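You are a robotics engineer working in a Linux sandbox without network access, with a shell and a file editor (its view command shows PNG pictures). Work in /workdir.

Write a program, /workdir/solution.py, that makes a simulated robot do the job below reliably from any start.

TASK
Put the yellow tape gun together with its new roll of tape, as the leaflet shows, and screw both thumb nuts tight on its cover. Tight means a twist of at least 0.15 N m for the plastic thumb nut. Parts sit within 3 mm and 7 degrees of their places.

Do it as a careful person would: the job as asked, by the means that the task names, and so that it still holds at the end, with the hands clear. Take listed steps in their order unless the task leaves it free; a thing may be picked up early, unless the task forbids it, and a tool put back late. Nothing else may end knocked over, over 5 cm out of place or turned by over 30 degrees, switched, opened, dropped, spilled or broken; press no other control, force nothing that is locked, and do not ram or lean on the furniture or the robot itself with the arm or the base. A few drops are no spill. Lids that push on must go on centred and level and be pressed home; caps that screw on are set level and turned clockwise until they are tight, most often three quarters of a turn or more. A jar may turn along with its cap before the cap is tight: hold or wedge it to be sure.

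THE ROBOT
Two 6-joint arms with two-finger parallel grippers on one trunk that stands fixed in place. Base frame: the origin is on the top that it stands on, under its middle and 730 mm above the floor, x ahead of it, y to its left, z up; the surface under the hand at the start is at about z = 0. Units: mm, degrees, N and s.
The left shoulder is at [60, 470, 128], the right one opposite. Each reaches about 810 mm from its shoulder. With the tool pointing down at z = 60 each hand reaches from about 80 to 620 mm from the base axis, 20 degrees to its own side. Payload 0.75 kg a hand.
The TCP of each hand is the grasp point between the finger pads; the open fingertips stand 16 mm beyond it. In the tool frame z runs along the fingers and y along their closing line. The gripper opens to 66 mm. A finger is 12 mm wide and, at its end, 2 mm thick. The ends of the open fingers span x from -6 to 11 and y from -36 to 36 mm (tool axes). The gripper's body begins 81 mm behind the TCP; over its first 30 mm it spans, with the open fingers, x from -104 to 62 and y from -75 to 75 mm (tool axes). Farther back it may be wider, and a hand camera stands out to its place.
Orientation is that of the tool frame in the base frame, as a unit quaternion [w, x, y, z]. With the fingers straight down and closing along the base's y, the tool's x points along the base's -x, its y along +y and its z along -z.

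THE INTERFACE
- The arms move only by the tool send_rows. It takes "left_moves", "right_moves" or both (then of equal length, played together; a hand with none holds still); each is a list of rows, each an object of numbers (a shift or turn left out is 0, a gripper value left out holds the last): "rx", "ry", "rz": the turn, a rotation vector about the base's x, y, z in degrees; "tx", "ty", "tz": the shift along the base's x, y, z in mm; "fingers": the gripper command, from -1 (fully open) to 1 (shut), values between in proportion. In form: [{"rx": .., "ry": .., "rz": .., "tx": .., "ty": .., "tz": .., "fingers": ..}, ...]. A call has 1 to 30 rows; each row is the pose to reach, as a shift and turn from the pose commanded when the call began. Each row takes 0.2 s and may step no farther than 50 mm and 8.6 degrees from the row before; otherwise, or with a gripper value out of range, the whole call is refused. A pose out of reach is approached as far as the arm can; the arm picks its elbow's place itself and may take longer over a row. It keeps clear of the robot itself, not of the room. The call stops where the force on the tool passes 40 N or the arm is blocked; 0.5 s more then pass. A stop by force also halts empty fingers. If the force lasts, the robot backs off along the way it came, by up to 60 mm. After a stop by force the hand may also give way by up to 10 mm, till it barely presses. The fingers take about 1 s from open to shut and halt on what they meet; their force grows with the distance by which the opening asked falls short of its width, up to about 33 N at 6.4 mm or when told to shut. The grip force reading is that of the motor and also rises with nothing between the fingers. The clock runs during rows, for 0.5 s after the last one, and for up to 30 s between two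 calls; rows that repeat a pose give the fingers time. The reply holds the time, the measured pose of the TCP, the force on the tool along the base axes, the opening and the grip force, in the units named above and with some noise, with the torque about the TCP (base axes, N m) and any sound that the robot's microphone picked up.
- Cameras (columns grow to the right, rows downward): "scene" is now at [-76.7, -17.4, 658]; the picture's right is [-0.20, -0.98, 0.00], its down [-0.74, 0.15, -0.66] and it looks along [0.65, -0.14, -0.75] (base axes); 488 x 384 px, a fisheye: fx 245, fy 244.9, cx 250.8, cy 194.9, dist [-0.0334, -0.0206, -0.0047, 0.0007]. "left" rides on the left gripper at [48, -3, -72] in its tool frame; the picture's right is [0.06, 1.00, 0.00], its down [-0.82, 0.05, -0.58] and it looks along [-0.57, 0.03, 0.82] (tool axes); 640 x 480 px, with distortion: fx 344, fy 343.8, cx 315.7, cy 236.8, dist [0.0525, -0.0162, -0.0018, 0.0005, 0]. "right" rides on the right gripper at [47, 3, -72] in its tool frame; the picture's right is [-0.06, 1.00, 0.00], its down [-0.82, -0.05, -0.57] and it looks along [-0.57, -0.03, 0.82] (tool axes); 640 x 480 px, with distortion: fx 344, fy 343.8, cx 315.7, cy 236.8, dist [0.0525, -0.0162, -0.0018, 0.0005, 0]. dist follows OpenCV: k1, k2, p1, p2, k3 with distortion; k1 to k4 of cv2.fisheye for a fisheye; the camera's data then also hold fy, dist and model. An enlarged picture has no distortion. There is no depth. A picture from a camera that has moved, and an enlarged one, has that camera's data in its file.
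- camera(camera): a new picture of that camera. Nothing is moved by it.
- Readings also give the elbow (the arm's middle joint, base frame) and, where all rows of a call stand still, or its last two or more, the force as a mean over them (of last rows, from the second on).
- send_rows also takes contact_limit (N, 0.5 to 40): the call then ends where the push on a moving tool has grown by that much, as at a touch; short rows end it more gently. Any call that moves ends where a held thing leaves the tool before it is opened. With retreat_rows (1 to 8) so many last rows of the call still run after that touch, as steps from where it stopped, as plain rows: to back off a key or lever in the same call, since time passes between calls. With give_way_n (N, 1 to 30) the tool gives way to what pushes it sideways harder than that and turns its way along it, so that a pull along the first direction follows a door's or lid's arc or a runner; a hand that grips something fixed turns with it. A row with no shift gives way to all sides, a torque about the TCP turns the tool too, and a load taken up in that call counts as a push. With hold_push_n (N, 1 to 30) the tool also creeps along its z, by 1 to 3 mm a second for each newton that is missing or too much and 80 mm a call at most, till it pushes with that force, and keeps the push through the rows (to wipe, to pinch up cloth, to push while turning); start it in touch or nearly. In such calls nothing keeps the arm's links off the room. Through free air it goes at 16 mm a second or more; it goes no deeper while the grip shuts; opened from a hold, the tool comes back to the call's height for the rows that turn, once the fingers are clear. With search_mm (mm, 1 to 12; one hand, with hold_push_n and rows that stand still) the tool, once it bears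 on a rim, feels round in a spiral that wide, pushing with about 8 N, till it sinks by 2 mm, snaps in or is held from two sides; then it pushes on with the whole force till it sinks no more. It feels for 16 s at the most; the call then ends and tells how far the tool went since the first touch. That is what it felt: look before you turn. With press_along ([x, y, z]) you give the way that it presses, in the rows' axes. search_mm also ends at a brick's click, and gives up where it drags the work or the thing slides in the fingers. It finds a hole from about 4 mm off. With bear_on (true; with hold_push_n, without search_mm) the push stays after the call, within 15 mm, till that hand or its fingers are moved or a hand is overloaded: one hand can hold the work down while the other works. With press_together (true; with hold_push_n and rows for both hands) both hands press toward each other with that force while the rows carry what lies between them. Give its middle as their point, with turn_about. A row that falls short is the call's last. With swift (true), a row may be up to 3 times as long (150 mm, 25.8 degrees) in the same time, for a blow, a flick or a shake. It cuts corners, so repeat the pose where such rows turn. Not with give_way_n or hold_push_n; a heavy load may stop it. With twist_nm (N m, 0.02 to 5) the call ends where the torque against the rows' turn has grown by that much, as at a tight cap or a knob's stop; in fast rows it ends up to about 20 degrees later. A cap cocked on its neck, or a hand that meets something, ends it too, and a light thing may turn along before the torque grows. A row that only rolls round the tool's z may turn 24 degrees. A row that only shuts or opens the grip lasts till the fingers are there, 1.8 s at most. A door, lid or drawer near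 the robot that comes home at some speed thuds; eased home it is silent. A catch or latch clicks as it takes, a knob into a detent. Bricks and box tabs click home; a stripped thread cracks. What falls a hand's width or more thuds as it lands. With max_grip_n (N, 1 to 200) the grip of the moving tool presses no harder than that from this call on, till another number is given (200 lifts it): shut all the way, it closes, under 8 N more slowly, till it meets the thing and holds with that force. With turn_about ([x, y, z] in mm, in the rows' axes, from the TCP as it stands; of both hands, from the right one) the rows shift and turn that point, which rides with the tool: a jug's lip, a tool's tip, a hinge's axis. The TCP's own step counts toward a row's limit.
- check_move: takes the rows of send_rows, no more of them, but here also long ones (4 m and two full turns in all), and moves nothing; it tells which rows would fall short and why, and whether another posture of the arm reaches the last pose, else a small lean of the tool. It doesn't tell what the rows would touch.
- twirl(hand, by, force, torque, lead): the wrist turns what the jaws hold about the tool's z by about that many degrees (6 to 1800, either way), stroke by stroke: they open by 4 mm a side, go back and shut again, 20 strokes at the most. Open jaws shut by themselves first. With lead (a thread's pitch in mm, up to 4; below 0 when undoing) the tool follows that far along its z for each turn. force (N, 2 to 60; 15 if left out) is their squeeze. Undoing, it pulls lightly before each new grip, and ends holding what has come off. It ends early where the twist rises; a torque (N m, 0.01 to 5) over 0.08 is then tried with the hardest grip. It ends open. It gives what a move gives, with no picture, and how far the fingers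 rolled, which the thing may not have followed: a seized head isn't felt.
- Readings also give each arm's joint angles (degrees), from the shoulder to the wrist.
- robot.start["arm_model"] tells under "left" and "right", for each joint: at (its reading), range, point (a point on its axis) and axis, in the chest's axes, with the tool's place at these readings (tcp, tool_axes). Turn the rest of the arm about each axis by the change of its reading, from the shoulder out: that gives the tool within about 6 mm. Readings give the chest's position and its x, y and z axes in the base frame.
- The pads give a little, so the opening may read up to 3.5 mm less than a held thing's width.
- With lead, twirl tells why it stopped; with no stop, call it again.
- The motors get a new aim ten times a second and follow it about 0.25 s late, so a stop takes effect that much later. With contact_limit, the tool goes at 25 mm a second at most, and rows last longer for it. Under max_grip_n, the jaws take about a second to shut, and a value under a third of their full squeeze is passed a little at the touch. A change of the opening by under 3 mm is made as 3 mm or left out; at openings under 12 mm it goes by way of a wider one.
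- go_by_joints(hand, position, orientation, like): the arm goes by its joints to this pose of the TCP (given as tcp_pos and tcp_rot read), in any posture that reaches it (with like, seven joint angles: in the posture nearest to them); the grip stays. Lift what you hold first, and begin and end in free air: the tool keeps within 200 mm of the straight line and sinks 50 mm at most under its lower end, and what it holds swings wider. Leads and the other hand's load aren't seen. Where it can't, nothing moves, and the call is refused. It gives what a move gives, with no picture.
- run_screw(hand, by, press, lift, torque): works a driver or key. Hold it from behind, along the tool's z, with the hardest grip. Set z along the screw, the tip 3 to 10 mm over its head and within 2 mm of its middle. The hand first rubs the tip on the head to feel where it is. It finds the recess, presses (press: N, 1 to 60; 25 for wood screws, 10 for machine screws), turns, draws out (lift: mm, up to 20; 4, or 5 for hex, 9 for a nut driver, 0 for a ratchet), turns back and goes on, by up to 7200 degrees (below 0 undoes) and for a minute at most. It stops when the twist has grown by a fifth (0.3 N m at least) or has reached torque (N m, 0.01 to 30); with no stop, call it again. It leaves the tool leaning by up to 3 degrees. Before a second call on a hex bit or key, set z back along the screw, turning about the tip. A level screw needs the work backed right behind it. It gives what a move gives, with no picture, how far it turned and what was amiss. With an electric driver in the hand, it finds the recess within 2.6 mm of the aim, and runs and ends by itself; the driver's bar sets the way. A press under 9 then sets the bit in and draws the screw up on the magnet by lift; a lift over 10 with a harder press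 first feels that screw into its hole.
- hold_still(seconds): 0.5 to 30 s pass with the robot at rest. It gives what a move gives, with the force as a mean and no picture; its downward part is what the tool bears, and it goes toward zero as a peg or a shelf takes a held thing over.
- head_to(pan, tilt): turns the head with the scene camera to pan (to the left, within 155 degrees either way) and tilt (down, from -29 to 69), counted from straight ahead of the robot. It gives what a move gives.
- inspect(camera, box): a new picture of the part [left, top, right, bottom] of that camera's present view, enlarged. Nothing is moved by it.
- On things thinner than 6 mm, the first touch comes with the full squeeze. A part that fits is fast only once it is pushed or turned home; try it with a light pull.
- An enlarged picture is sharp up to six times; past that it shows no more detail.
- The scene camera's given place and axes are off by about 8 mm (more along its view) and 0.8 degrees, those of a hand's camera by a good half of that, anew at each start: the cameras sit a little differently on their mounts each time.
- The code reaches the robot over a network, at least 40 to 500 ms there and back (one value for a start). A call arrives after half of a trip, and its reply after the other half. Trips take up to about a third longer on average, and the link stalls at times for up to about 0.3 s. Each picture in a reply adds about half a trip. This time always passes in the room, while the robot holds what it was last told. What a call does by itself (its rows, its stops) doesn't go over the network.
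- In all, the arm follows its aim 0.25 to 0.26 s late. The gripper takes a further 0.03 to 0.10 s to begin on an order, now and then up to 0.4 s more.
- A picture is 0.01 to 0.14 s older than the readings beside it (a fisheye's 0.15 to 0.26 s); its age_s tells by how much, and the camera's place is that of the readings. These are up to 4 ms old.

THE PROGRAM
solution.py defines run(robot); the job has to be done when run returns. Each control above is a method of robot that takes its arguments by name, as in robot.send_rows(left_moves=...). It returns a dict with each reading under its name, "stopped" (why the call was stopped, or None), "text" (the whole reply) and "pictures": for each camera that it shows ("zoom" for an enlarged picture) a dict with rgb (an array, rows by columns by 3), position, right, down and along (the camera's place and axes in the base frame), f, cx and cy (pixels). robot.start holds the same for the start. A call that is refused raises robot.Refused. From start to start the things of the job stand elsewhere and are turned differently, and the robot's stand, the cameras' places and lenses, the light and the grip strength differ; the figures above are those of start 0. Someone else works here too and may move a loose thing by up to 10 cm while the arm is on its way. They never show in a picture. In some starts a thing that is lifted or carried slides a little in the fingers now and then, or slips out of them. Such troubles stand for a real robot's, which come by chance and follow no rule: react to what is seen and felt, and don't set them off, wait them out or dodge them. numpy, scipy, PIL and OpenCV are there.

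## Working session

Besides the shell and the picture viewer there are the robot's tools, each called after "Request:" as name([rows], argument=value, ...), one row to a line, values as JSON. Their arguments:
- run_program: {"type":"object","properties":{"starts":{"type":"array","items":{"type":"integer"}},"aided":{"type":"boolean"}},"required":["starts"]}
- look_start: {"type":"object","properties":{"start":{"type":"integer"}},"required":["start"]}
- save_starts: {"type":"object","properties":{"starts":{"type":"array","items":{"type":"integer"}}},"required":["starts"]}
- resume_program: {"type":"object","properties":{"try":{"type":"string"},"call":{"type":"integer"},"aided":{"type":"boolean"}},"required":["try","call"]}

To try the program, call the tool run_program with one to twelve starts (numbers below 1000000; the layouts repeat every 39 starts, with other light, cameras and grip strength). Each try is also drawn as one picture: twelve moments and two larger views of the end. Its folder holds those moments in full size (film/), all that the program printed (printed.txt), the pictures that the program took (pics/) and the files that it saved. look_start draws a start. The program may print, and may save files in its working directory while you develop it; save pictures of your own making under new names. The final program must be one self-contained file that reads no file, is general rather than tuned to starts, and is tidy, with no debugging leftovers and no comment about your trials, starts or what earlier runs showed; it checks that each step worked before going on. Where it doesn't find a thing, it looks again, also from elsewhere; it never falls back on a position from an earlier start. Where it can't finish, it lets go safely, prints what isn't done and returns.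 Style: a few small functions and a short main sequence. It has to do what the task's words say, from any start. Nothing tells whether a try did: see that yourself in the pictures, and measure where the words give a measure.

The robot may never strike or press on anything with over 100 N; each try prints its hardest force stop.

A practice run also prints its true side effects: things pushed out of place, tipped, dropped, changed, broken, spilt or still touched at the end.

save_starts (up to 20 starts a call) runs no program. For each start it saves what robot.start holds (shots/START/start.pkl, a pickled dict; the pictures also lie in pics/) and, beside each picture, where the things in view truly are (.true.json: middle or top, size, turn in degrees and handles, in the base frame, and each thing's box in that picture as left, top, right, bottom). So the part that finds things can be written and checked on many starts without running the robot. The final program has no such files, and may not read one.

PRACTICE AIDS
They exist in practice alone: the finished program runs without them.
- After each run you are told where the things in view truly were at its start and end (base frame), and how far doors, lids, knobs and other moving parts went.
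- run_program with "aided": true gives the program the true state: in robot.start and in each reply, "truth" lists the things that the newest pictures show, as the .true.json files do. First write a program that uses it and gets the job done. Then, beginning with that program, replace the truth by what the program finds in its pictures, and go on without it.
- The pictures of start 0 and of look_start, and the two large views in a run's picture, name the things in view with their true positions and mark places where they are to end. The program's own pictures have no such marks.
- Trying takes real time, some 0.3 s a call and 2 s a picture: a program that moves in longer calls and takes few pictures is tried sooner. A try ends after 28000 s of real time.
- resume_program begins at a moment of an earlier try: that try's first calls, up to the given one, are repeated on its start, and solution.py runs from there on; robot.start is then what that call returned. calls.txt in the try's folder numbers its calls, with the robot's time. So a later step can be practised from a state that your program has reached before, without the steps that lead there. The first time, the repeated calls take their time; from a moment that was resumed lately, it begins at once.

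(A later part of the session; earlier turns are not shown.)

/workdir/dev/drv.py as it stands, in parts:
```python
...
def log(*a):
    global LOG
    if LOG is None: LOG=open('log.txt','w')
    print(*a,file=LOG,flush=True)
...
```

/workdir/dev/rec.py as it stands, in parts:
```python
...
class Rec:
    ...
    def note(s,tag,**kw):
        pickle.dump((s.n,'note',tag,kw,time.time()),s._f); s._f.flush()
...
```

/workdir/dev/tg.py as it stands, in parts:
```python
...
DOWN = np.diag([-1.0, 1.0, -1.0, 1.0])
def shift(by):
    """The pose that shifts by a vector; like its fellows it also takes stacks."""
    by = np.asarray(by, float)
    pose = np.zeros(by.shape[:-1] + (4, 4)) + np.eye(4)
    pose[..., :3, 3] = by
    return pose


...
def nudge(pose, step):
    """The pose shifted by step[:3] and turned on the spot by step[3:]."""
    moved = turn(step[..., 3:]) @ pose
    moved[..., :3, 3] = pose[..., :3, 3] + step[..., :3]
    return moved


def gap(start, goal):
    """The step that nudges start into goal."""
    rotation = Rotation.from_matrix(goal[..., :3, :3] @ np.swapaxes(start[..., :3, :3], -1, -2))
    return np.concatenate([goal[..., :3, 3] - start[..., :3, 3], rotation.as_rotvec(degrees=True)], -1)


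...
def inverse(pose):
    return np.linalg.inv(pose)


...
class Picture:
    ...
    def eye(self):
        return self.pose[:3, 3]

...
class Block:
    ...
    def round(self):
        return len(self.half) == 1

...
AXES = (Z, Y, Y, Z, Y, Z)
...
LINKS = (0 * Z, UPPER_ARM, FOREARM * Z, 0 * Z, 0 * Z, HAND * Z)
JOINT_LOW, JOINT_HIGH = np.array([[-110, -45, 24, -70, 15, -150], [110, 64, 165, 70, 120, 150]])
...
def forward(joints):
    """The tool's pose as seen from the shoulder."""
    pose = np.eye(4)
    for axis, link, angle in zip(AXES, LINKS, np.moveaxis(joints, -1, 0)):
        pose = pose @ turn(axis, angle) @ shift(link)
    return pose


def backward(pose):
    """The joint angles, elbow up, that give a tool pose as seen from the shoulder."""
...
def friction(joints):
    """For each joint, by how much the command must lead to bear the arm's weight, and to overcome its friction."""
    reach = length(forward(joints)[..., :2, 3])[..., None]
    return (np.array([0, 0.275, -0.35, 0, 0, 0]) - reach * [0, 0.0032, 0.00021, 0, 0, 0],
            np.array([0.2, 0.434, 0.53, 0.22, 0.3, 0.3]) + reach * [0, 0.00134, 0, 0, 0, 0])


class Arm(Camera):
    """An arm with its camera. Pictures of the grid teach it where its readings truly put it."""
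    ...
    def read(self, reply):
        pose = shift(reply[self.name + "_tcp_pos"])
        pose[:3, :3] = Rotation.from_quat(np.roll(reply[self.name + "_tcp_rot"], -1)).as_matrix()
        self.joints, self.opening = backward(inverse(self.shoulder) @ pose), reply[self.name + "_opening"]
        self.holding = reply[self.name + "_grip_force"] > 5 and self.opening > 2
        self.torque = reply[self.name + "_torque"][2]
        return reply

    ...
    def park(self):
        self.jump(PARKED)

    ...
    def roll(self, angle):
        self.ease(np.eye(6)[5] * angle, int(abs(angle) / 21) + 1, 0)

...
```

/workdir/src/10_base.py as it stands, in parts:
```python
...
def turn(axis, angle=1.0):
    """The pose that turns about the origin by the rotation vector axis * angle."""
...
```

```bash
cd /workdir; sed -n 327,345p runs/021_start10/log.txt | cut -c1-200; sed -n 389,405p runs/021_start10/log.txt | cut -c1-200; sed -n 513,540p runs/021_start10/log.txt | cut -c1-200
```

```text
289 plan_move ===== nose roller right final False w 21.1 target [-100.  170.   11.] q take [ 93.  52.  57. -39.  94.  95.] q put [ 88.  35.  92. -59.  66. -56.] pitch 51.0 [0.3s]
291 right move [-130.  208.  105.] err [-1.12  0.95  0.02  0.07  0.29 -0.07] dq [ 0.04  0.24 -0.59  0.28  0.27 -0.14]
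292 right move [-217.  221.   54.] err [18.41 -3.53 10.71 -0.06  0.42 -0.04] dq [-1.93 -2.23  2.09 -0.29 -1.07 -1.66]
293 right learn True pred [ 0.28 -0.12  0.23  0.11  0.02  0.12] res [ 0.11 -0.1  -0.03  0.06  0.    0.06] mount [-1.    1.1   2.22 -0.7  -0.17 -0.08] 0.05
294 locate nose roller [-168.98  202.9     9.46] tilt 90.5 share 0.91 101 from guess [ 0.52 -0.14 -0.14 -0.01  0.1   0.16] [0.0s]
294 settle nose roller [-169.08  202.93    9.54] 90.5 [0.0s]
295 fingers 33.1 33.4 [0.0s]
296 right move [-198.  212.   33.] err [15.75 -3.32 -0.41 -0.98  0.3  -0.22] dq [-1.7  -0.28  0.72 -0.27 -0.53 -1.53]
297 right move [-188.  208.   21.] err [16.95 -2.34  2.98 -0.59  0.43 -0.27] dq [-1.88 -0.51  0.36 -0.23 -0.47 -1.77]
298 right move [-188.  208.   21.] err [16.05 -1.83  3.38 -0.3   0.4  -0.4 ] dq [-1.8  -0.54  0.29 -0.17 -0.47 -1.48]
299 right move [-188.  208.   21.] err [17.06 -2.35  3.07 -0.67  0.05 -0.35] dq [-1.81 -0.35  0.2  -0.52 -0.24 -1.61]
300 right move [-188.  208.   21.] err [16.16 -1.85  3.17 -0.46  0.06 -0.27] dq [-1.71 -0.42  0.27 -0.5  -0.39 -1.46]
301 fingers 39.2 37.8 [0.0s]
302 right move [-172.  205.   55.] err [16.54 -1.92  2.64 -0.56  0.45 -0.11] dq [-1.83 -0.32  0.03 -0.24 -0.47 -1.93]
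303 fingers 66.0 65.9 [0.0s]
304 right move [-130.  202.  145.] err [17.55 -2.58  1.86 -0.82  0.39 -0.16] dq [-1.92  0.38 -1.02 -0.34 -0.07 -2.4 ]
305 PRINT Trying again: something is in the way of the right hand.
305 STATE saved
308 follow_board [-333.22  166.98    0.  ] [-424.23  159.22  628.85] [0.1s]
345 plan_move ===== nose roller left final False w 21.1 target [-100.  170.   11.] q take [ -96.   24.  112.   65.   46. -148.] q put [-89.  39.  86.  58.  66.  65.] pitch 51.0 [0.3s]
346 left move [-130.  208.  105.] err [-0.72 -1.96  1.2  -0.67  0.41 -0.11] dq [ 0.06 -0.13 -0.12 -0.2  -0.54 -0.14]
347 left move [-218.  221.   54.] err [-1.11 -0.83 -1.64 -0.03  0.07 -0.2 ] dq [-0.1   0.26 -0.04  0.14 -0.23 -0.2 ]
348 left learn True pred [-0.37 -0.45  0.68 -0.03  0.11 -0.07] res [-0.03 -0.02  0.08  0.02  0.   -0.  ] mount [ 0.55  1.16 -2.4  -0.06  0.03 -0.06] 0.06
349 locate nose roller [-168.94  202.88    9.36] tilt 90.4 share 0.91 100 from guess [ 0.96 -0.09 -0.29 -0.03  0.14  0.09] [0.0s]
349 settle nose roller [-169.08  202.9     9.43] 90.3 [0.0s]
350 fingers 33.1 33.0 [0.0s]
351 left move [-198.  213.   33.] err [-0.45 -1.4   0.   -0.28  0.42 -0.23] dq [ 0.13 -0.07 -0.04 -0.08 -0.56  0.08]
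352 left move [-188.  208.   21.] err [-1.28 -1.87  2.5  -0.77  0.62 -0.05] dq [ 0.04 -0.44 -0.02 -0.2  -0.57 -0.17]
353 left move [-188.  208.   21.] err [-1.92 -2.8   3.03 -0.93  0.42 -0.31] dq [-0.09 -0.42 -0.03  0.2  -0.58 -0.39]
354 left move [-188.  208.   21.] err [-1.95 -2.69  2.9  -0.81  0.57 -0.3 ] dq [-0.03 -0.44 -0.09 -0.11 -0.63 -0.06]
355 left move [-188.  208.   21.] err [-2.05 -2.69  2.8  -0.81  0.57 -0.3 ] dq [-0.05 -0.43 -0.09 -0.11 -0.63 -0.09]
356 fingers 39.0 38.6 [0.0s]
357 left move [-191.  204.   55.] err [-2.54 -1.   -3.61 -0.03  0.65 -0.29] dq [-0.08  0.33  0.01 -0.29 -0.71 -0.11]
358 fingers 66.0 65.9 [0.0s]
359 left move [-130.  203.  145.] err [-1.43  0.32 -2.59  0.12  0.31 -0.27] dq [-0.04  0.03  0.33 -0.22 -0.4   0.05]
360 PRINT Trying again: something is in the way of the left hand.
453 plan_move ===== nose roller left final False w 21.1 target [-100.  170.   11.] q take [ -96.   24.  112.   65.   46. -148.] q put [-89.  39.  86.  58.  66.  65.] pitch 51.0 [0.3s]
454 left move [-130.  208.  105.] err [-0.44 -0.69  1.43 -0.36  0.05  0.06] dq [-0.06 -0.13 -0.06  0.03 -0.04 -0.24]
455 left move [-218.  221.   54.] err [-0.51  0.87 -0.3   0.05  0.13  0.05] dq [-0.05 -0.09  0.14 -0.17 -0.02 -0.01]
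456 left learn True pred [-0.12 -0.05  0.01 -0.07  0.09  0.17] res [-0.1  -0.04  0.01 -0.05  0.07  0.15] mount [ 0.53  1.16 -2.38 -0.06  0.03 -0.06] 0.04
457 locate nose roller [-168.8   202.71    9.54] tilt 90.4 share 0.94 103 from guess [ 1.12 -0.29 -0.16 -0.03  0.05 -0.08] [0.0s]
457 settle nose roller [-168.94  202.73    9.61] 90.4 [0.0s]
458 fingers 33.1 33.0 [0.0s]
459 left move [-198.  212.   33.] err [-0.59 -1.31  1.22 -0.4   0.45  0.24] dq [ 0.05 -0.13 -0.25 -0.41 -0.16 -0.01]
460 left move [-188.  208.   22.] err [-0.52 -2.08  2.74 -0.48  0.24  0.03] dq [ 0.02 -0.25 -0.3  -0.23 -0.1   0.13]
461 left move [-188.  208.   22.] err [ 0.01 -1.8   2.48 -0.65  0.09  0.12] dq [ 0.02 -0.21 -0.16  0.16 -0.09 -0.38]
462 left move [-188.  208.   22.] err [-0.02 -1.69  2.36 -0.52  0.14  0.15] dq [ 0.03 -0.19 -0.23 -0.05 -0.03 -0.14]
463 left move [-188.  208.   22.] err [-0.01 -1.59  2.36 -0.48  0.12  0.05] dq [ 0.04 -0.22 -0.17  0.   -0.09 -0.09]
464 fingers 0 20.2 [0.0s]
465 left move [-188.  207.   69.] err [-1.02  1.44 -5.34  0.66  0.15  0.16] dq [-0.11  0.6   0.07 -0.27  0.06 -0.09]
466 left move [-130.  208.  105.] err [ 0.66  2.92 -6.05  0.63  0.24  0.29] dq [ 0.15  0.39  0.52 -0.06 -0.14 -0.29]
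469 left move [-113.  170.  105.] err [ 0.17  3.28 -8.94 -0.19  0.38 -0.78] dq [ 0.14 -0.38  2.33  0.39 -2.06 -1.2 ]
470 locate nose roller [-97.94 172.67  77.15] tilt 1.0 share 1.0 80 from guess [ 0.5  -0.37  0.11 -0.85 -0.11  0.02] [0.0s]
470 in_hand nose roller [-5.12  0.32 23.57] change [ 0.4   0.34  0.32 -0.43  0.09 -0.62] open 20.2 [0.0s]
471 left move [-115.  170.   45.] err [ 0.15  3.1  -7.05 -0.27  0.32 -1.01] dq [ 0.13 -0.38  2.13  0.77 -2.05 -1.14]
472 left move [-115.  170.   30.] err [ 0.05  0.92 -1.02 -0.9   0.11 -0.79] dq [ 0.05 -0.71  1.56  0.81 -1.58 -1.14]
473 fingers 29.1 29.2 [0.0s]
474 left move [-115.  171.   59.] err [ 0.6   2.69 -5.95 -0.4   0.39 -0.71] dq [ 0.2  -0.39  1.83  0.55 -1.83 -1.08]
475 fingers 66.0 65.9 [0.0s]
476 left move [-114.  174.  145.] err [-0.69  1.56 -5.44 -0.39  0.54 -0.99] dq [ 0.1  -0.67  1.93  0.02 -1.96 -0.61]
477 STATE saved
480 follow_board [-333.22  166.98    0.  ] [-424.31  159.27  628.7 ] [0.1s]
484 locate guide roller [-99.69  14.31  10.81] tilt 0.4 share 0.84 80 from guess  [0.0s]
484 settle guide roller [-99.99  14.37  11.24] 0.0 [0.0s]
```

View /workdir/runs/021_start10/film.png

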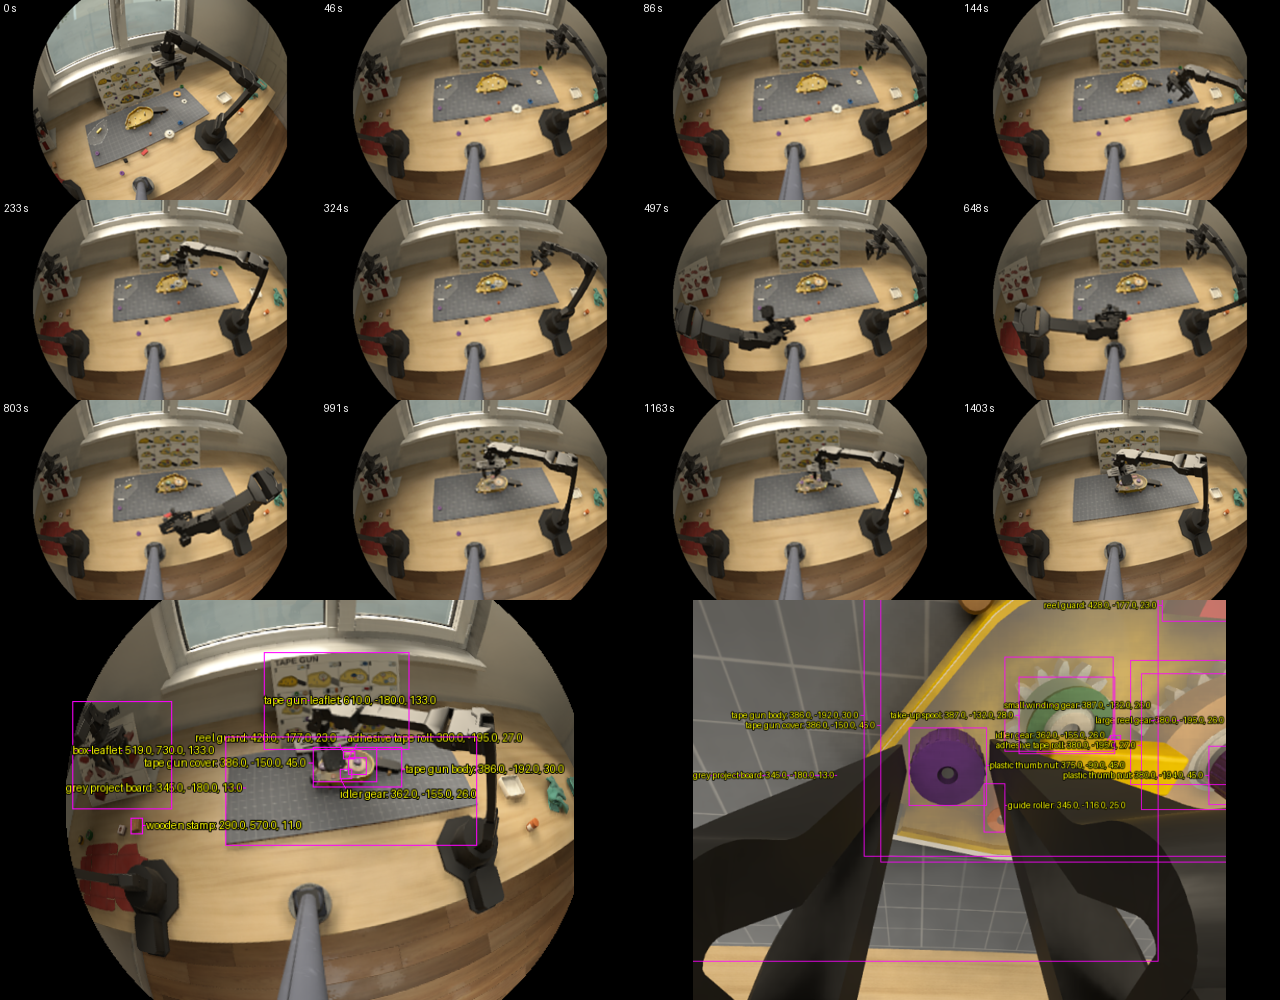

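```bash
cd /workdir; cat dev/rec.py; python3 - <<'E'
import pickle
def load(f):
    out=[]
    with open(f,'rb') as h:
        while True:
            try: out.append(pickle.load(h))
            except EOFError: break
    return out
for s,ns in (('10',(292,467,468,469)),('0',(407,414,415,416))):
    L=load(f'runs/021_start{s}/log.pkl')
    print(type(L[0]),str(L[0])[:300])
    for e in L:
        if isinstance(e,dict) and e.get('n') in ns and 'reply' in e:
            print(e['n'],e['reply'].get('stopped'),'|',e['reply']['text'][:500].replace('\n',' / '))
E
```

```text
"""Development recorder: logs each call and its reply (without pixels)."""
import pickle, time
class Rec:
    def __init__(s, robot):
        s._r=robot; s.start=robot.start; s.Refused=robot.Refused; s.n=0; s._f=open('log.pkl','wb'); s._put('start',{},robot.start)
    def _put(s,name,kw,r):
        q={k:v for k,v in r.items() if k!='pictures'}
        q['pictures']={c:{k:v for k,v in p.items() if k!='rgb'} for c,p in r.get('pictures',{}).items()}
        pickle.dump((s.n,name,kw,q,time.time()),s._f); s._f.flush()
    def note(s,tag,**kw):
        pickle.dump((s.n,'note',tag,kw,time.time()),s._f); s._f.flush()
    def __getattr__(s,name):
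        f=getattr(s._r,name)
        def g(**kw):
            r=f(**kw); s.n+=1; s._put(name,kw,r); return r
        return g
def load(d):
    out=[]
    with open(d+'/log.pkl','rb') as f:
        while True:
            try: out.append(pickle.load(f))
            except Exception: break
    import glob
    files=sorted((f for f in glob.glob(d+'/pics/*.png') if not f.split('/')[-1].startswith('000_')),key=lambda f:int(f.split('/')[-1].split('_')[0]))
    want=[p for e in out if e[1] not in('start','note') for p in e[3]['pictures'].values()]
    files=files[max(0,len(files)-len(want)):] if len(files)>len(want)+1 else files
    for p,f in zip(want,files): p['file']=f
    return out
def pic(e):
    import cv2
    p=dict(next(iter(e[3]['pictures'].values()))); p['rgb']=cv2.imread(p['file'])[...,::-1].copy(); return p
<class 'tuple'> (0, 'start', {}, {'stopped': None, 'text': 'clock: 0.0\nleft_tcp_pos: [395.7, 470.8, 205.0]\nleft_tcp_rot: [-0.003, 0.001, 1.0, 0.0]\nleft_force: [0.3, 0.3, 0.7]\nleft_torque: [-0.02, 0.02, 0.01]\nleft_opening: 65.9\nleft_grip_force: 0.0\nleft_joint angles: [-0.1, -4.0, 0.0, 99.1, 0.0, 85.3, -0.2]\n
<class 'tuple'> (0, 'start', {}, {'stopped': None, 'text': 'clock: 0.0\nleft_tcp_pos: [289.8, 12.7, 224.6]\nleft_tcp_rot: [-0.004, 0.0, 1.0, 0.006]\nleft_force: [-1.8, 3.7, -2.7]\nleft_torque: [-0.04, -0.02, 0.02]\nleft_opening: 66.1\nleft_grip_force: 0.0\nleft_joint angles: [63.3, 37.7, 0.0, 33.7, 0.0, 109.5, 63.2
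```

```bash
cd /workdir; python3 - <<'E'
import sys,re,collections,glob; sys.path.insert(0,'dev')
from rec import load
for s,ns in (('10',(292,467,468,469)),('0',(407,414,415,416))):
    for e in load(f'runs/021_start{s}'):
        if e[0] in ns and e[1]=='send_rows':
            t=e[3]['text']; print(e[0],e[3].get('stopped'),'|',[l for l in t.split('\n') if not re.match(r'(left_|right_|clock|chest|head)',l)], [k for k in e[3] if not re.match(r'(left_|right_|clock|chest|head)',k)])
L=load('runs/021_start0'); 
for j in L[0][3]['arm_model']['right']['joints'] if 'joints' in L[0][3]['arm_model']['right'] else [L[0][3]['arm_model']['right']]: print(str(j)[:900])
C=collections.Counter()
for d in glob.glob('runs/02*')+glob.glob('runs/01[5-9]*'):
    try: L=load(d)
    except Exception: continue
    for e in L:
        if e[1] in('send_rows','go_by_joints'):
            for l in e[3]['text'].split('\n'):
                if not re.match(r'(left_|right_|clock|chest|head)',l): C[e[1]+': '+re.sub(r'[\d.]+','#',l)[:230]]+=1
for k,v in C.most_common(30): print(v,k)
E
```

```text
292 None | ["right hand out of reach, approached as far as the arm can: row 5 (row 5: the arm would meet the robot's body; short by 14.0 mm and 0.0 degrees)", "right joints allow a turn about the tool's z of: [80.0, -170.0]"] ['stopped', 'text', 'right hand out of reach, approached as far as the arm can', "right joints allow a turn about the tool's z of", 'pictures']
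467 None | ["left joints allow a turn about the tool's z of: [180.0, -160.0]"] ['stopped', 'text', "left joints allow a turn about the tool's z of", 'pictures']
468 None | ["left joints allow a turn about the tool's z of: [100.0, -240.0]"] ['stopped', 'text', "left joints allow a turn about the tool's z of", 'pictures']
469 None | ["left joints allow a turn about the tool's z of: [100.0, -240.0]"] ['stopped', 'text', "left joints allow a turn about the tool's z of", 'pictures']
407 None | ["right joints allow a turn about the tool's z of: [120.0, -220.0]"] ['stopped', 'text', "right joints allow a turn about the tool's z of", 'pictures']
414 None | ['right hand out of reach, approached as far as the arm can: row 16 (row 16: joint 5 at its end (1 is at the shoulder); short by 5.0 mm and 6.0 degrees)', "right joints allow a turn about the tool's z of: [160.0, -180.0]"] ['stopped', 'text', 'right hand out of reach, approached as far as the arm can', "right joints allow a turn about the tool's z of", 'pictures']
415 None | ['right hand out of reach, approached as far as the arm can: row 1 (row 1: joint 5 at its end (1 is at the shoulder); short by 4.0 mm and 4.0 degrees)', "right joints allow a turn about the tool's z of: [160.0, -180.0]"] ['stopped', 'text', 'right hand out of reach, approached as far as the arm can', "right joints allow a turn about the tool's z of", 'pictures']
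416 None | ['right hand out of reach, approached as far as the arm can: row 3 (row 3: joint 5 at its end (1 is at the shoulder); short by 5.0 mm and 1.0 degrees)', "right joints allow a turn about the tool's z of: [170.0, -180.0]"] ['stopped', 'text', 'right hand out of reach, approached as far as the arm can', "right joints allow a turn about the tool's z of", 'pictures']
{'at': [21.33, -19.92, 0.0, 96.68, -0.06, 103.67, 21.3], 'range': [[-175.0, 175.0], [-104.0, 70.0], [0.0, 0.0], [2.0, 178.0], [-175.0, 175.0], [-105.0, 126.0], [-175.0, 175.0]], 'point': [[60.0, -470.0, -48.0], [60.0, -470.0, 0.0], [60.0, -470.0, 0.0], [17.0, -486.8, 302.4], [198.3, -416.0, 348.2], [289.0, -380.6, 371.1], [288.3, -381.0, 266.3]], 'axis': [[0.0, 0.0, 1.0], [-0.3638, 0.9315, 0.0], [0.0, 0.0, 0.0], [-0.3638, 0.9315, 0.0], [0.9067, 0.3541, 0.2289], [-0.3636, 0.9316, -0.0011], [-0.0067, -0.0038, -1.0]], 'slides': [False, False, False, False, False, False, False], 'tcp': [287.7, -381.3, 171.3], 'tool_axes': [[-1.0, 0.0004, 0.0059], [0.0004, 1.0, -0.0038], [-0.0059, -0.0038, -1.0]]}
1568 send_rows: right joints allow a turn about the tool's z of: [#, -#]
356 send_rows: left joints allow a turn about the tool's z of: [#, -#]
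18 send_rows: left hand out of reach, approached as far as the arm can: row # (row #: the arm would meet the robot's body; short by # mm and # degrees)
5 send_rows: right hand out of reach, approached as far as the arm can: row # (row #: joint # at its end (# is at the shoulder); short by # mm and # degrees)
4 send_rows: left joints allow a turn about the tool's z of: [#, #]
2 send_rows: stopped in row # (right hand): the held thing left the tool; the commanded pose is now the measured one
2 send_rows: right hand out of reach, approached as far as the arm can: row # (row #: the arm would meet the robot's body; short by # mm and # degrees)
1 send_rows: stopped in row # (left hand): the held thing left the tool; the commanded pose is now the measured one
```

```bash
cd /workdir; cat > dev/chk.py <<'E'
import sys,re,glob; sys.path.insert(0,'dev')
from rec import load
from tg import *
np.set_printoptions(precision=1,suppress=True,linewidth=200)
def trace_cmd(d):
    cmd={}; out=[]
    for e in load(d):
        if e[1]=='go_by_joints':
            p=shift(e[2]['position']); p[:3,:3]=Rotation.from_quat(np.roll(e[2]['orientation'],-1)).as_matrix(); cmd[e[2]['hand']]=p
        if e[1]=='send_rows':
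            for h in('left','right'):
                if h+'_moves' in e[2] and h in cmd:
                    rows=np.array([[r.get(k,0) for k in("tx","ty","tz","rx","ry","rz")] for r in e[2][h+'_moves']],float)
                    P=nudge(cmd[h],rows); cmd[h]=P[-1]
                    sh=shift([60,470*(1 if h=='left' else -1),128])
                    p=shift(e[3][h+'_tcp_pos']); p[:3,:3]=Rotation.from_quat(np.roll(e[3][h+'_tcp_rot'],-1)).as_matrix()
                    out.append((e[0],h,backward(inverse(sh)@P),backward(inverse(sh)@p),p,e[3]))
    return out
if __name__=='__main__':
    for n,h,Q,q,p,r in trace_cmd('runs/021_start10'):
        if 464<=n<=472: print(n,len(Q),Q[-1],q-Q[-1],Q.min(0),Q.max(0),r[h+'_force'],r['clock'])
    for d in sorted(glob.glob('runs/02*')+glob.glob('runs/01[5-9]*')):
        try: T=trace_cmd(d)
        except Exception: continue
        for n,h,Q,q,p,r in T:
            if 'body' in r['text']: print(d,n,h,q,p[:3,3],re.findall(r'short by.*',r['text']))
E
python3 dev/chk.py
```

```text
464 2 [ -95.9   23.   111.4   64.9   45.8 -147.5] [ 0.   0.9  0.4 -0.  -0.1 -0. ] [ -95.9   23.   111.4   64.9   45.8 -147.5] [ -95.9   23.   111.4   64.9   45.8 -147.5] [-1.5, -0.3, 5.3] 624.1
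465 11 [ -95.9   17.1  109.6   59.4   49.3 -139.1] [-0.1  1.8  0.5 -0.3  0.1 -0.1] [ -96.1   16.   109.1   59.1   46.  -147.2] [ -95.9   21.7  110.8   64.6   49.6 -138.8] [-0.3, -5.6, -0.4] 627.0
466 8 [ -87.3   12.9  107.4   56.    47.4 -126.4] [ 0.2  1.6  1.  -0.1 -0.1 -0.3] [ -95.8   11.8  106.8   55.8   47.1 -138.9] [ -87.1   16.7  109.2   58.9   49.1 -126.1] [1.3, 1.3, -2.3] 629.2
467 17 [-65.9  15.2  96.8 -16.6  48.   -9.2] [-0.3  0.2  1.9  1.2 -1.3 -0.5] [ -87.     6.6   96.8  -16.6   27.7 -126.4] [-65.9  15.2 111.9  55.7  48.   -9.2] [-5.7, 10.1, -1.1] 633.3
468 17 [-82.1  46.6  44.   30.1 106.7  69.4] [ 0.2  1.3  4.1 -0.5 -2.7 -1.1] [-82.1  17.8  30.9 -17.9  54.4  -3.2] [-64.4  53.6  92.5  30.1 117.   69.4] [2.7, -19.1, -0.7] 637.5
469 16 [-89.3  30.3  82.3  55.4  72.3  74.3] [ 0.1  1.   2.8  0.4 -2.1 -1.2] [-89.5  29.2  48.7  33.3  72.   71.6] [-83.4  44.5  82.8  55.6 102.8  75.7] [0.2, 1.8, -3.2] 641.3
471 11 [-89.5  35.7  85.5  57.7  67.4  67.7] [ 0.1  1.   2.6  0.8 -2.  -1.1] [-89.7  31.1  85.2  56.   67.1  67.4] [-89.4  36.9  86.   57.9  70.   72.8] [0.1, 3.9, -1.8] 644.5
472 9 [-89.5  37.3  85.8  58.3  66.3  66. ] [ 0.1  0.7  2.   0.8 -1.6 -1.1] [-89.7  36.5  85.3  58.1  65.6  65.7] [-89.5  38.5  87.1  58.3  66.6  66.3] [-1.1, -1.9, 1.5] 646.9
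runs/021_start10 292 right [ 94.2  51.8  49.  -39.1 101.2  90.1] [146.5  38.7  68.4] ['short by 14.0 mm and 0.0 degrees)']
runs/021_start10 320 right [ 94.6  45.4  59.3 -38.3  92.4  97.4] [143.6  36.2  70.6] ['short by 10.0 mm and 0.0 degrees)']
runs/021_start10 353 left [ -96.    23.8  111.8   65.    45.2 -148.1] [141.4  17.5  21.7] ['short by 4.0 mm and 1.0 degrees)']
runs/021_start10 354 left [ -96.    23.7  111.7   64.7   45.2 -147.8] [141.4  17.6  21.6] ['short by 8.0 mm and 1.0 degrees)']
runs/021_start10 355 left [ -96.    23.8  111.7   64.7   45.2 -147.8] [141.3  17.6  21.5] ['short by 8.0 mm and 1.0 degrees)']
runs/021_start10 379 left [ -96.3   23.8  111.7   64.3   46.1 -148. ] [140.7  19.3  22.1] ['short by 4.0 mm and 0.0 degrees)']
runs/021_start10 380 left [ -96.3   23.8  111.6   64.2   46.1 -148. ] [140.7  19.   22.2] ['short by 8.0 mm and 1.0 degrees)']
runs/021_start10 381 left [ -96.3   23.8  111.5   64.2   46.1 -148. ] [140.7  18.8  22.2] ['short by 7.0 mm and 1.0 degrees)']
runs/021_start10 382 left [ -96.3   23.9  111.5   64.2   46.1 -147.9] [140.8  18.5  22.3] ['short by 7.0 mm and 1.0 degrees)']
runs/021_start10 406 left [ -96.1   23.8  111.3   63.5   46.3 -146.9] [141.7  19.2  22.7] ['short by 3.0 mm and 0.0 degrees)']
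runs/021_start10 407 left [ -96.1   23.7  111.4   63.6   46.1 -147. ] [141.7  19.   22.6] ['short by 7.0 mm and 1.0 degrees)']
runs/021_start10 408 left [ -96.1   23.8  111.3   63.6   46.1 -147. ] [141.7  18.7  22.6] ['short by 7.0 mm and 1.0 degrees)']
runs/021_start10 409 left [ -96.1   23.9  111.1   63.4   46.4 -146.9] [141.6  18.3  22.5] ['short by 7.0 mm and 1.0 degrees)']
runs/021_start10 433 left [ -96.3   23.7  111.7   64.4   46.  -148.1] [140.7  19.2  22.5] ['short by 4.0 mm and 0.0 degrees)']
runs/021_start10 434 left [ -96.3   23.7  111.7   64.4   46.  -148.1] [140.7  19.   22.5] ['short by 7.0 mm and 1.0 degrees)']
runs/021_start10 435 left [ -96.3   23.7  111.6   64.4   46.  -148.1] [140.7  18.9  22.5] ['short by 7.0 mm and 1.0 degrees)']
runs/021_start10 436 left [ -96.3   23.8  111.6   64.3   46.  -148.1] [140.7  18.7  22.5] ['short by 7.0 mm and 1.0 degrees)']
runs/021_start10 461 left [ -95.9   24.   111.7   65.    45.7 -147.9] [143.6  18.4  21.1] ['short by 4.0 mm and 1.0 degrees)']
runs/021_start10 462 left [ -95.9   24.   111.6   64.8   45.8 -147.6] [143.6  18.5  21. ] ['short by 9.0 mm and 1.0 degrees)']
runs/021_start10 463 left [ -95.9   24.   111.7   64.9   45.7 -147.6] [143.6  18.6  21. ] ['short by 8.0 mm and 1.0 degrees)']
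```

```bash
cd /workdir; cat > solution.py <<'E'
import sys; sys.path.insert(0,'/workdir/dev')
from drv import *
import traceback
def go(robot,arm,q):
    P=arm.shoulder@forward(q); arm.commanded=P
    o=np.roll(Rotation.from_matrix(P[:3,:3]).as_quat(),1)
    return arm.read(robot.go_by_joints(hand=arm.name,position=P[:3,3].tolist(),orientation=o.tolist(),like=np.insert(q,2,0).tolist()))
def run(robot):
    robot=Rec(robot)
    try:
        arms=[Arm(robot,n) for n in('left','right')]
        rng=np.random.default_rng(1)
        for arm in arms:
            s=arm.side
            for qs in ([[-30*s,0,100,0,80,0],[-60*s,20,100,0,60,0]],[[-30*s,0,100,0,80,0],[-60*s,20,100,0,60,0],[-97*s,50,50,0,80,0]],[[0,-15,100,0,95,100],[0,-15,100,0,95,200]]):
                rows=[dict(zip(("tx","ty","tz","rx","ry","rz"),r)) for r in gap(arm.commanded,arm.shoulder@forward(np.array(qs,float))).tolist()]
                r=robot.check_move(**{arm.name+'_moves':rows}); log('CHECK',r['text'][:600],list(r))
            k=0
            while k<45:
                az=rng.uniform(0,360)
                P=shift([rng.uniform(200,430),s*rng.uniform(-80,330),rng.uniform(120,150)])@turn(turn(Z,az)[:3,0],rng.choice([0,15,28,39,51]))@turn(Z,rng.uniform(0,360))@DOWN
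                q=backward(inverse(arm.shoulder)@P)
                if (q<JOINT_LOW+5).any() or (q>JOINT_HIGH-5).any(): continue
                k+=1
                try:
                    d=rng.choice([-1,1],6)*3.0
                    for qq in (q+d,q,q-d,q):
                        q0=arm.joints; r=go(robot,arm,qq); robot.note('sag',name=arm.name,q0=q0,cmd=qq,q=arm.joints)
                    if k%9==0:
                        for _ in range(3):
                            q0=arm.joints; t=r['clock']; r=go(robot,arm,q0+friction(q0)[0]); log('null',arm.joints-q0,r['clock']-t)
                except robot.Refused as e: log('refused',e,q)
            arm.park()
    except Exception: log('PRINT',traceback.format_exc())
E
```

```text
(no output)
```

Request:
run_program(starts=[0,10])

```text
start 0: the program ran to its end; ended at 534 s after 400 calls; force stops 0; side effects: none; picture: runs/022_start0/film.png
truly, at the start (base frame, mm): large reel gear middle [232.0, -475.0, 20.0], turned -119.0 degrees; idler gear middle [160.0, -243.0, 11.0], turned -3.0 degrees; small winding gear middle [340.0, -467.0, 22.0], turned 64.0 degrees; adhesive tape roll middle [314.0, -373.0, 17.0], turned -20.0 degrees; take-up spool middle [465.0, -400.0, 18.0], turned 125.0 degrees; nose roller middle [285.0, -75.0, 21.0], turned 110.0 degrees; reel guard middle [166.0, -55.0, 9.0], turned -102.0 degrees; tape gun cover middle [440.0, 252.0, 19.0], turned 147.0 degrees; plastic thumb nut middle [281.0, 89.0, 16.0], turned 127.0 degrees; plastic thumb nut middle [232.0, 96.0, 16.0], turned -38.0 degrees; grey project board middle [345.0, -80.0, 13.0], turned -90.0 degrees; tape gun body middle [386.0, -92.0, 30.0], turned -90.0 degrees; tape gun leaflet middle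 [610.0, -80.0, 133.0], turned -90.0 degrees; white tray middle [230.0, -680.0, 14.0], turned -90.0 degrees
truly, at the end (base frame, mm): large reel gear middle [232.0, -475.0, 20.0], turned -119.0 degrees; idler gear middle [160.0, -243.0, 11.0], turned -3.0 degrees; small winding gear middle [340.0, -467.0, 22.0], turned 64.0 degrees; adhesive tape roll middle [314.0, -373.0, 17.0], turned -20.0 degrees; take-up spool middle [465.0, -400.0, 18.0], turned 125.0 degrees; nose roller middle [285.0, -75.0, 21.0], turned 110.0 degrees; reel guard middle [166.0, -55.0, 9.0], turned -102.0 degrees; tape gun cover middle [440.0, 252.0, 19.0], turned 147.0 degrees; plastic thumb nut middle [281.0, 89.0, 16.0], turned 127.0 degrees; plastic thumb nut middle [232.0, 96.0, 16.0], turned -38.0 degrees; wooden stamp middle [290.0, 670.0, 11.0], turned -82.0 degrees; white tray middle [230.0, -680.0, 14.0], turned -90.0 degrees; tape gun body middle [386.0, -92.0, 30.0], turned -90.0 degrees; paint pot middle [60.0, -690.0, 24.0], turned -90.0 degrees; box leaflet middle [518.0, 830.0, 133.0], turned -90.0 degrees

start 10: the program ran to its end; ended at 522 s after 400 calls; force stops 0; side effects: none; picture: runs/022_start10/film.png
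truly, at the start (base frame, mm): large reel gear middle [195.0, -259.0, 22.0], turned 175.0 degrees; idler gear middle [227.0, -355.0, 22.0], turned -47.0 degrees; small winding gear middle [358.0, -477.0, 22.0], turned 93.0 degrees; adhesive tape roll middle [438.0, -473.0, 17.0], turned 146.0 degrees; guide roller middle [245.0, -166.0, 21.0], turned 117.0 degrees; nose roller middle [166.0, 23.0, 10.0], turned 90.0 degrees; reel guard middle [166.0, -89.0, 7.0], turned 109.0 degrees; tape gun cover middle [395.0, 117.0, 19.0], turned 118.0 degrees; plastic thumb nut middle [110.0, 71.0, 5.0], turned 5.0 degrees; plastic thumb nut middle [265.0, 165.0, 16.0], turned 169.0 degrees; wooden stamp middle [290.0, 570.0, 11.0], turned -82.0 degrees; box leaflet middle [519.0, 730.0, 133.0], turned -90.0 degrees; tape gun body middle [386.0, -192.0, 30.0], turned -90.0 degrees; grey project board middle [345.0, -180.0, 13.0], turned -90.0 degrees; tape gun leaflet middle [610.0, -180.0, 133.0], turned -90.0 degrees
truly, at the end (base frame, mm): large reel gear middle [195.0, -259.0, 22.0], turned 175.0 degrees; idler gear middle [227.0, -355.0, 22.0], turned -47.0 degrees; small winding gear middle [358.0, -477.0, 22.0], turned 93.0 degrees; adhesive tape roll middle [438.0, -473.0, 17.0], turned 146.0 degrees; take-up spool middle [490.0, -552.0, 18.0], turned -150.0 degrees; nose roller middle [166.0, 23.0, 10.0], turned 90.0 degrees; reel guard middle [166.0, -89.0, 7.0], turned 109.0 degrees; tape gun cover middle [395.0, 117.0, 19.0], turned 118.0 degrees; plastic thumb nut middle [110.0, 71.0, 5.0], turned 5.0 degrees; plastic thumb nut middle [265.0, 165.0, 16.0], turned 169.0 degrees; wooden stamp middle [290.0, 570.0, 11.0], turned -82.0 degrees; tape gun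 body middle [386.0, -192.0, 30.0], turned -90.0 degrees; box leaflet middle [519.0, 730.0, 133.0], turned -90.0 degrees; grey project board middle [345.0, -180.0, 13.0], turned -90.0 degrees; white tray middle [230.0, -780.0, 14.0], turned -90.0 degrees; tape gun leaflet middle [610.0, -180.0, 133.0], turned -90.0 degrees
```

```bash
cd /workdir; cut -c1-420 runs/022_start0/log.txt | head -60
```

```text
CHECK every row is in reach ['stopped', 'text', 'every row is in reach', 'pictures']
CHECK left hand would fall short: row 3 (row 3: the arm would meet the robot's body; short by 140.0 mm and 15.0 degrees; no clear posture reaches the last pose from here) ['stopped', 'text', 'left hand would fall short', 'pictures']
CHECK every row is in reach ['stopped', 'text', 'every row is in reach', 'pictures']
null [-0.08  0.08 -0.22 -0.4   0.21  0.41] 1.0
null [ 0.03 -0.05  0.08  0.02 -0.14 -0.04] 0.9000000000000057
null [-0.05  0.02 -0.01  0.15  0.04 -0.14] 0.8999999999999915
null [-0.1   0.07 -0.04  0.04 -0.14  0.14] 0.9000000000000057
null [ 0.   -0.03  0.02  0.    0.02  0.  ] 0.8999999999999915
null [-0.    0.02 -0.04  0.    0.02 -0.  ] 0.9000000000000057
null [-0.06 -0.27  0.19 -0.1  -0.17 -0.03] 0.9000000000000057
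null [ 0.01  0.01 -0.03  0.    0.02  0.01] 0.8999999999999773
null [-0.    0.02 -0.04 -0.    0.02 -0.01] 0.9000000000000057
null [-0.11  0.08  0.1   0.03  0.05 -0.11] 0.9000000000000057
null [ 0.01  0.01 -0.03  0.    0.02  0.01] 0.8000000000000114
null [0. 0. 0. 0. 0. 0.] 0.8999999999999773
null [ 0.2   0.   -0.26  0.06  0.    0.05] 0.9000000000000341
null [ 0.03  0.06 -0.12 -0.11  0.09  0.04] 0.8999999999999773
null [ 0.   -0.   -0.03  0.    0.04 -0.  ] 0.8999999999999773
CHECK every row is in reach ['stopped', 'text', 'every row is in reach', 'pictures']
CHECK right hand would fall short: row 3 (row 3: the arm would meet the robot's body; short by 139.0 mm and 15.0 degrees; no clear posture reaches the last pose from here) ['stopped', 'text', 'right hand would fall short', 'pictures']
CHECK every row is in reach ['stopped', 'text', 'every row is in reach', 'pictures']
null [-0.02  0.04 -0.08 -0.09  0.    0.09] 0.8999999999999773
null [-0.02 -0.07  0.05  0.07 -0.12  0.01] 0.9000000000000341
null [ 0.01  0.01 -0.04 -0.    0.03 -0.01] 0.8999999999999773
null [-0.01  0.14 -0.05  0.22  0.19 -0.17] 0.8999999999999773
null [ 0.   -0.   -0.01  0.    0.02 -0.01] 0.9000000000000341
null [ 0.04 -0.01  0.04 -0.11 -0.05  0.18] 0.8999999999999773
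null [-0.16  0.15  0.05  0.2  -0.06 -0.15] 0.9000000000000341
null [ 0.03 -0.03  0.04 -0.   -0.1   0.07] 0.8000000000000114
null [ 0.01  0.1  -0.13  0.03  0.16  0.05] 0.8999999999999773
null [ 0.05 -0.03  0.29  0.09 -0.02  0.03] 0.8999999999999773
null [-0.02  0.01 -0.06  0.01  0.04 -0.03] 0.8999999999999773
null [ 0.   -0.01 -0.01  0.    0.02 -0.  ] 0.9000000000000341
null [-0.02  0.12  0.02  0.13  0.25 -0.06] 0.8999999999999773
null [ 0.    0.02 -0.06  0.    0.04  0.  ] 0.8000000000000682
null [-0.   -0.09  0.08 -0.02 -0.15  0.01] 0.8999999999999773
```

```bash
cd /workdir; grep -c refused runs/022_start*/log.txt; cat > dev/sag.py <<'E'
import sys; sys.path.insert(0,'dev')
from rec import load
from tg import *
np.set_printoptions(precision=3,suppress=True,linewidth=200)
def heights(q):
    pose=np.eye(4); out=[]
    for i,(axis,link,a) in enumerate(zip(AXES,LINKS,np.moveaxis(q,-1,0))):
        pose=pose@turn(axis,a)@shift(link)
        if i in(1,2,5): out.append(pose[...,2,3])
    out.append(pose[...,2,0]*100)
    o=np.stack(out,-1); o[...,2]-=o[...,1]; o[...,1]-=o[...,0]; return o
for d in('runs/022_start0','runs/022_start10'):
  for name in('left','right'):
    N=[e[3] for e in load(d) if e[1]=='note' and e[2]=='sag' and e[3]['name']==name]
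    q0,c,q=(np.array([n[k] for n in N]) for k in('q0','cmd','q'))
    small=abs(c-q0).max(1)<6; q0,c,q=q0[small],c[small],q[small]
    print(d,name,len(q))
    for j in range(6):
        g=(heights(q+0.01*np.eye(6)[j])-heights(q))/np.radians(0.01)/100
        s=np.sign(q-q0)[:,j]
        A=np.c_[g,s]; y=(c-q)[:,j]
        x=np.linalg.lstsq(A,y,rcond=1e-4)[0]
        sag,grip=friction(q)
        print('  j',j+1,x,'rms',np.std(y-A@x).round(3),'old',np.sqrt(np.mean((y-sag[:,j]-s*x[-1])**2)).round(3))
E
python3 dev/sag.py
```

```text
runs/022_start0/log.txt:0
runs/022_start10/log.txt:0
runs/022_start0 left 132
  j 1 [0.    0.    0.    0.    0.243] rms 0.091 old 0.091
  j 2 [ 0.373  0.268 -0.006  0.01   1.108] rms 0.387 old 0.442
  j 3 [ 0.     0.11   0.101 -0.013  0.549] rms 0.172 old 0.206
  j 4 [ 0.    -0.     0.279 -0.018  0.267] rms 0.179 old 0.222
  j 5 [ 0.     0.     0.049 -0.035  0.337] rms 0.159 old 0.163
  j 6 [ 0.     0.     0.    -0.082  0.223] rms 0.219 old 0.22
runs/022_start0 right 135
  j 1 [-0.    0.    0.    0.    0.24] rms 0.071 old 0.071
  j 2 [0.344 0.256 0.046 0.004 1.111] rms 0.305 old 0.381
  j 3 [0.    0.137 0.059 0.038 0.531] rms 0.168 old 0.183
  j 4 [ 0.     0.     0.223 -0.039  0.271] rms 0.134 old 0.204
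  j 5 [0.    0.    0.1   0.006 0.289] rms 0.171 old 0.185
  j 6 [ 0.     0.     0.    -0.098  0.277] rms 0.174 old 0.179
runs/022_start10 left 131
  j 1 [ 0.    -0.    -0.    -0.     0.188] rms 0.092 old 0.092
  j 2 [ 0.345  0.278  0.078 -0.012  1.091] rms 0.378 old 0.422
  j 3 [ 0.     0.116  0.058 -0.009  0.54 ] rms 0.185 old 0.207
  j 4 [ 0.     0.     0.194 -0.025  0.267] rms 0.192 old 0.214
  j 5 [ 0.     0.     0.107 -0.024  0.359] rms 0.187 old 0.194
  j 6 [ 0.    -0.    -0.    -0.213  0.255] rms 0.241 old 0.246
runs/022_start10 right 135
  j 1 [ 0.    -0.    -0.    -0.     0.204] rms 0.075 old 0.075
  j 2 [0.363 0.252 0.077 0.015 1.107] rms 0.291 old 0.369
  j 3 [ 0.     0.126  0.035 -0.018  0.542] rms 0.151 old 0.171
  j 4 [ 0.    -0.     0.195 -0.031  0.239] rms 0.121 old 0.178
  j 5 [ 0.    -0.     0.128 -0.009  0.323] rms 0.156 old 0.175
  j 6 [ 0.     0.    -0.    -0.094  0.24 ] rms 0.163 old 0.166
```

```bash
cd /workdir; for s in 0 5 22; do grep -n "large gear\|PRINT" runs/021_start$s/log.txt | head -8 | cut -c1-200; done; grep "follow_board" runs/021_start0/log.txt | cut -c1-120
```

```text
53:60 locate large gear [-113.27 -390.7    11.5 ] tilt 20.2 share 0.92 327 from guess  [0.2s]
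54:60 settle large gear [-113.2  -390.81   11.36] 20.2 [0.0s]
59:62 plan_move ===== large gear right final True w 24.0 target [ 35.18 -14.67  15.  ] q take [-25. -16. 151.  19.  56.  39.] q put [ 50.  33.  79.  -3.  68. 125.] pitch 0.0 [0.3s]
63:66 locate large gear [-108.72 -398.66   15.62] tilt 18.4 share 0.12 46 from guess [ 4.47 -7.85  4.26 -1.82 -1.15 -0.41] [0.1s]
65:68 PRINT Trying again: the large gear is not where it was seen.
84:83 locate large gear [ -84.82 -443.77    4.75] tilt 0.1 share 0.86 336 from guess  [0.1s]
85:83 settle large gear [ -82.23 -447.57    0.1 ] 0.0 [0.0s]
90:85 plan_move ===== large gear right final True w 24.0 target [ 35.18 -14.67  15.  ] q take [-14. -12. 146.  -3.  45. -19.] q put [50. 33. 77. -3. 69. 50.] pitch 0.0 [0.3s]
53:60 locate large gear [ -87.96 -103.4    12.68] tilt 0.1 share 0.82 326 from guess  [0.1s]
54:60 settle large gear [ -87.   -103.74   10.98] 0.0 [0.0s]
60:63 plan_move ===== large gear right final True w 24.0 target [ 35.18 -14.67  15.  ] q take [  60.   15.  109.    0.   56. -138.] q put [  53.   40.   66.    0.   74. -139.] pitch 0.0 [0.3s]
64:68 locate large gear [ -82.1  -111.47    8.53] tilt 2.0 share 0.17 69 from guess [ 4.9  -7.73 -2.45 -1.91 -0.27  0.67] [0.1s]
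66:70 PRINT Trying again: the large gear is not where it was seen.
85:85 locate large gear [ -89.64 -171.03   12.87] tilt 0.0 share 0.83 332 from guess  [0.1s]
86:85 settle large gear [ -88.71 -171.55   11.19] 0.0 [0.0s]
92:88 plan_move ===== large gear right final True w 24.0 target [ 35.18 -14.67  15.  ] q take [ 54.   7. 121.   0.  52.  54.] q put [  53.   40.   66.    0.   74. -139.] pitch 0.0 [0.3s]
53:60 locate large gear [  -5.15 -312.09    4.78] tilt 1.6 share 0.17 68 from guess  [0.1s]
54:61 locate large gear [-132.64 -380.38   12.7 ] tilt 0.1 share 0.9 357 from guess  [0.4s]
55:61 settle large gear [-131.94 -381.54   11.26] 0.0 [0.0s]
60:63 plan_move ===== large gear right final True w 24.0 target [ 35.18 -14.67  15.  ] q take [-14. -24. 153.   0.  52. -41.] q put [45. 27. 88.  0. 66. 18.] pitch 0.0 [0.3s]
64:67 locate large gear [-131.72 -381.66   11.41] tilt 0.1 share 0.91 360 from guess [ 0.22 -0.12  0.15  0.09  0.01  0.09] [0.1s]
65:67 settle large gear [-131.62 -381.62   11.03] 0.0 [0.0s]
75:77 locate large gear [ 35.83 -14.04  71.6 ] tilt 0.3 share 0.9 244 from guess [-0.19  0.14  0.31  0.21  0.01 -0.35] [0.1s]
76:77 in_hand large gear [ 3.14  0.17 24.39] change [ 0.07  0.21 -0.27 -0.17 -0.1   0.35] open 23.0 [0.1s]
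48 follow_board [-334.54   78.28    0.  ] [-431.37   67.26  639.45] [0.1s]
71 follow_board [-334.54   78.28    0.  ] [-431.85   67.67  639.33] [0.1s]
117 follow_board [-334.54   78.28    0.  ] [-431.81   67.63  639.44] [0.1s]
159 follow_board [-334.54   78.28    0.  ] [-431.51   67.27  639.4 ] [0.1s]
200 follow_board [-334.54   78.28    0.  ] [-431.5    67.23  639.42] [0.1s]
240 follow_board [-334.54   78.28    0.  ] [-431.49   67.26  639.42] [0.1s]
280 follow_board [-334.54   78.28    0.  ] [-431.5    67.25  639.41] [0.1s]
326 follow_board [-334.54   78.28    0.  ] [-431.2    67.51  639.71] [0.1s]
368 follow_board [-334.54   78.28    0.  ] [-431.82   67.66  639.44] [0.1s]
393 follow_board [-334.54   78.28    0.  ] [-431.49   67.22  639.42] [0.1s]
```

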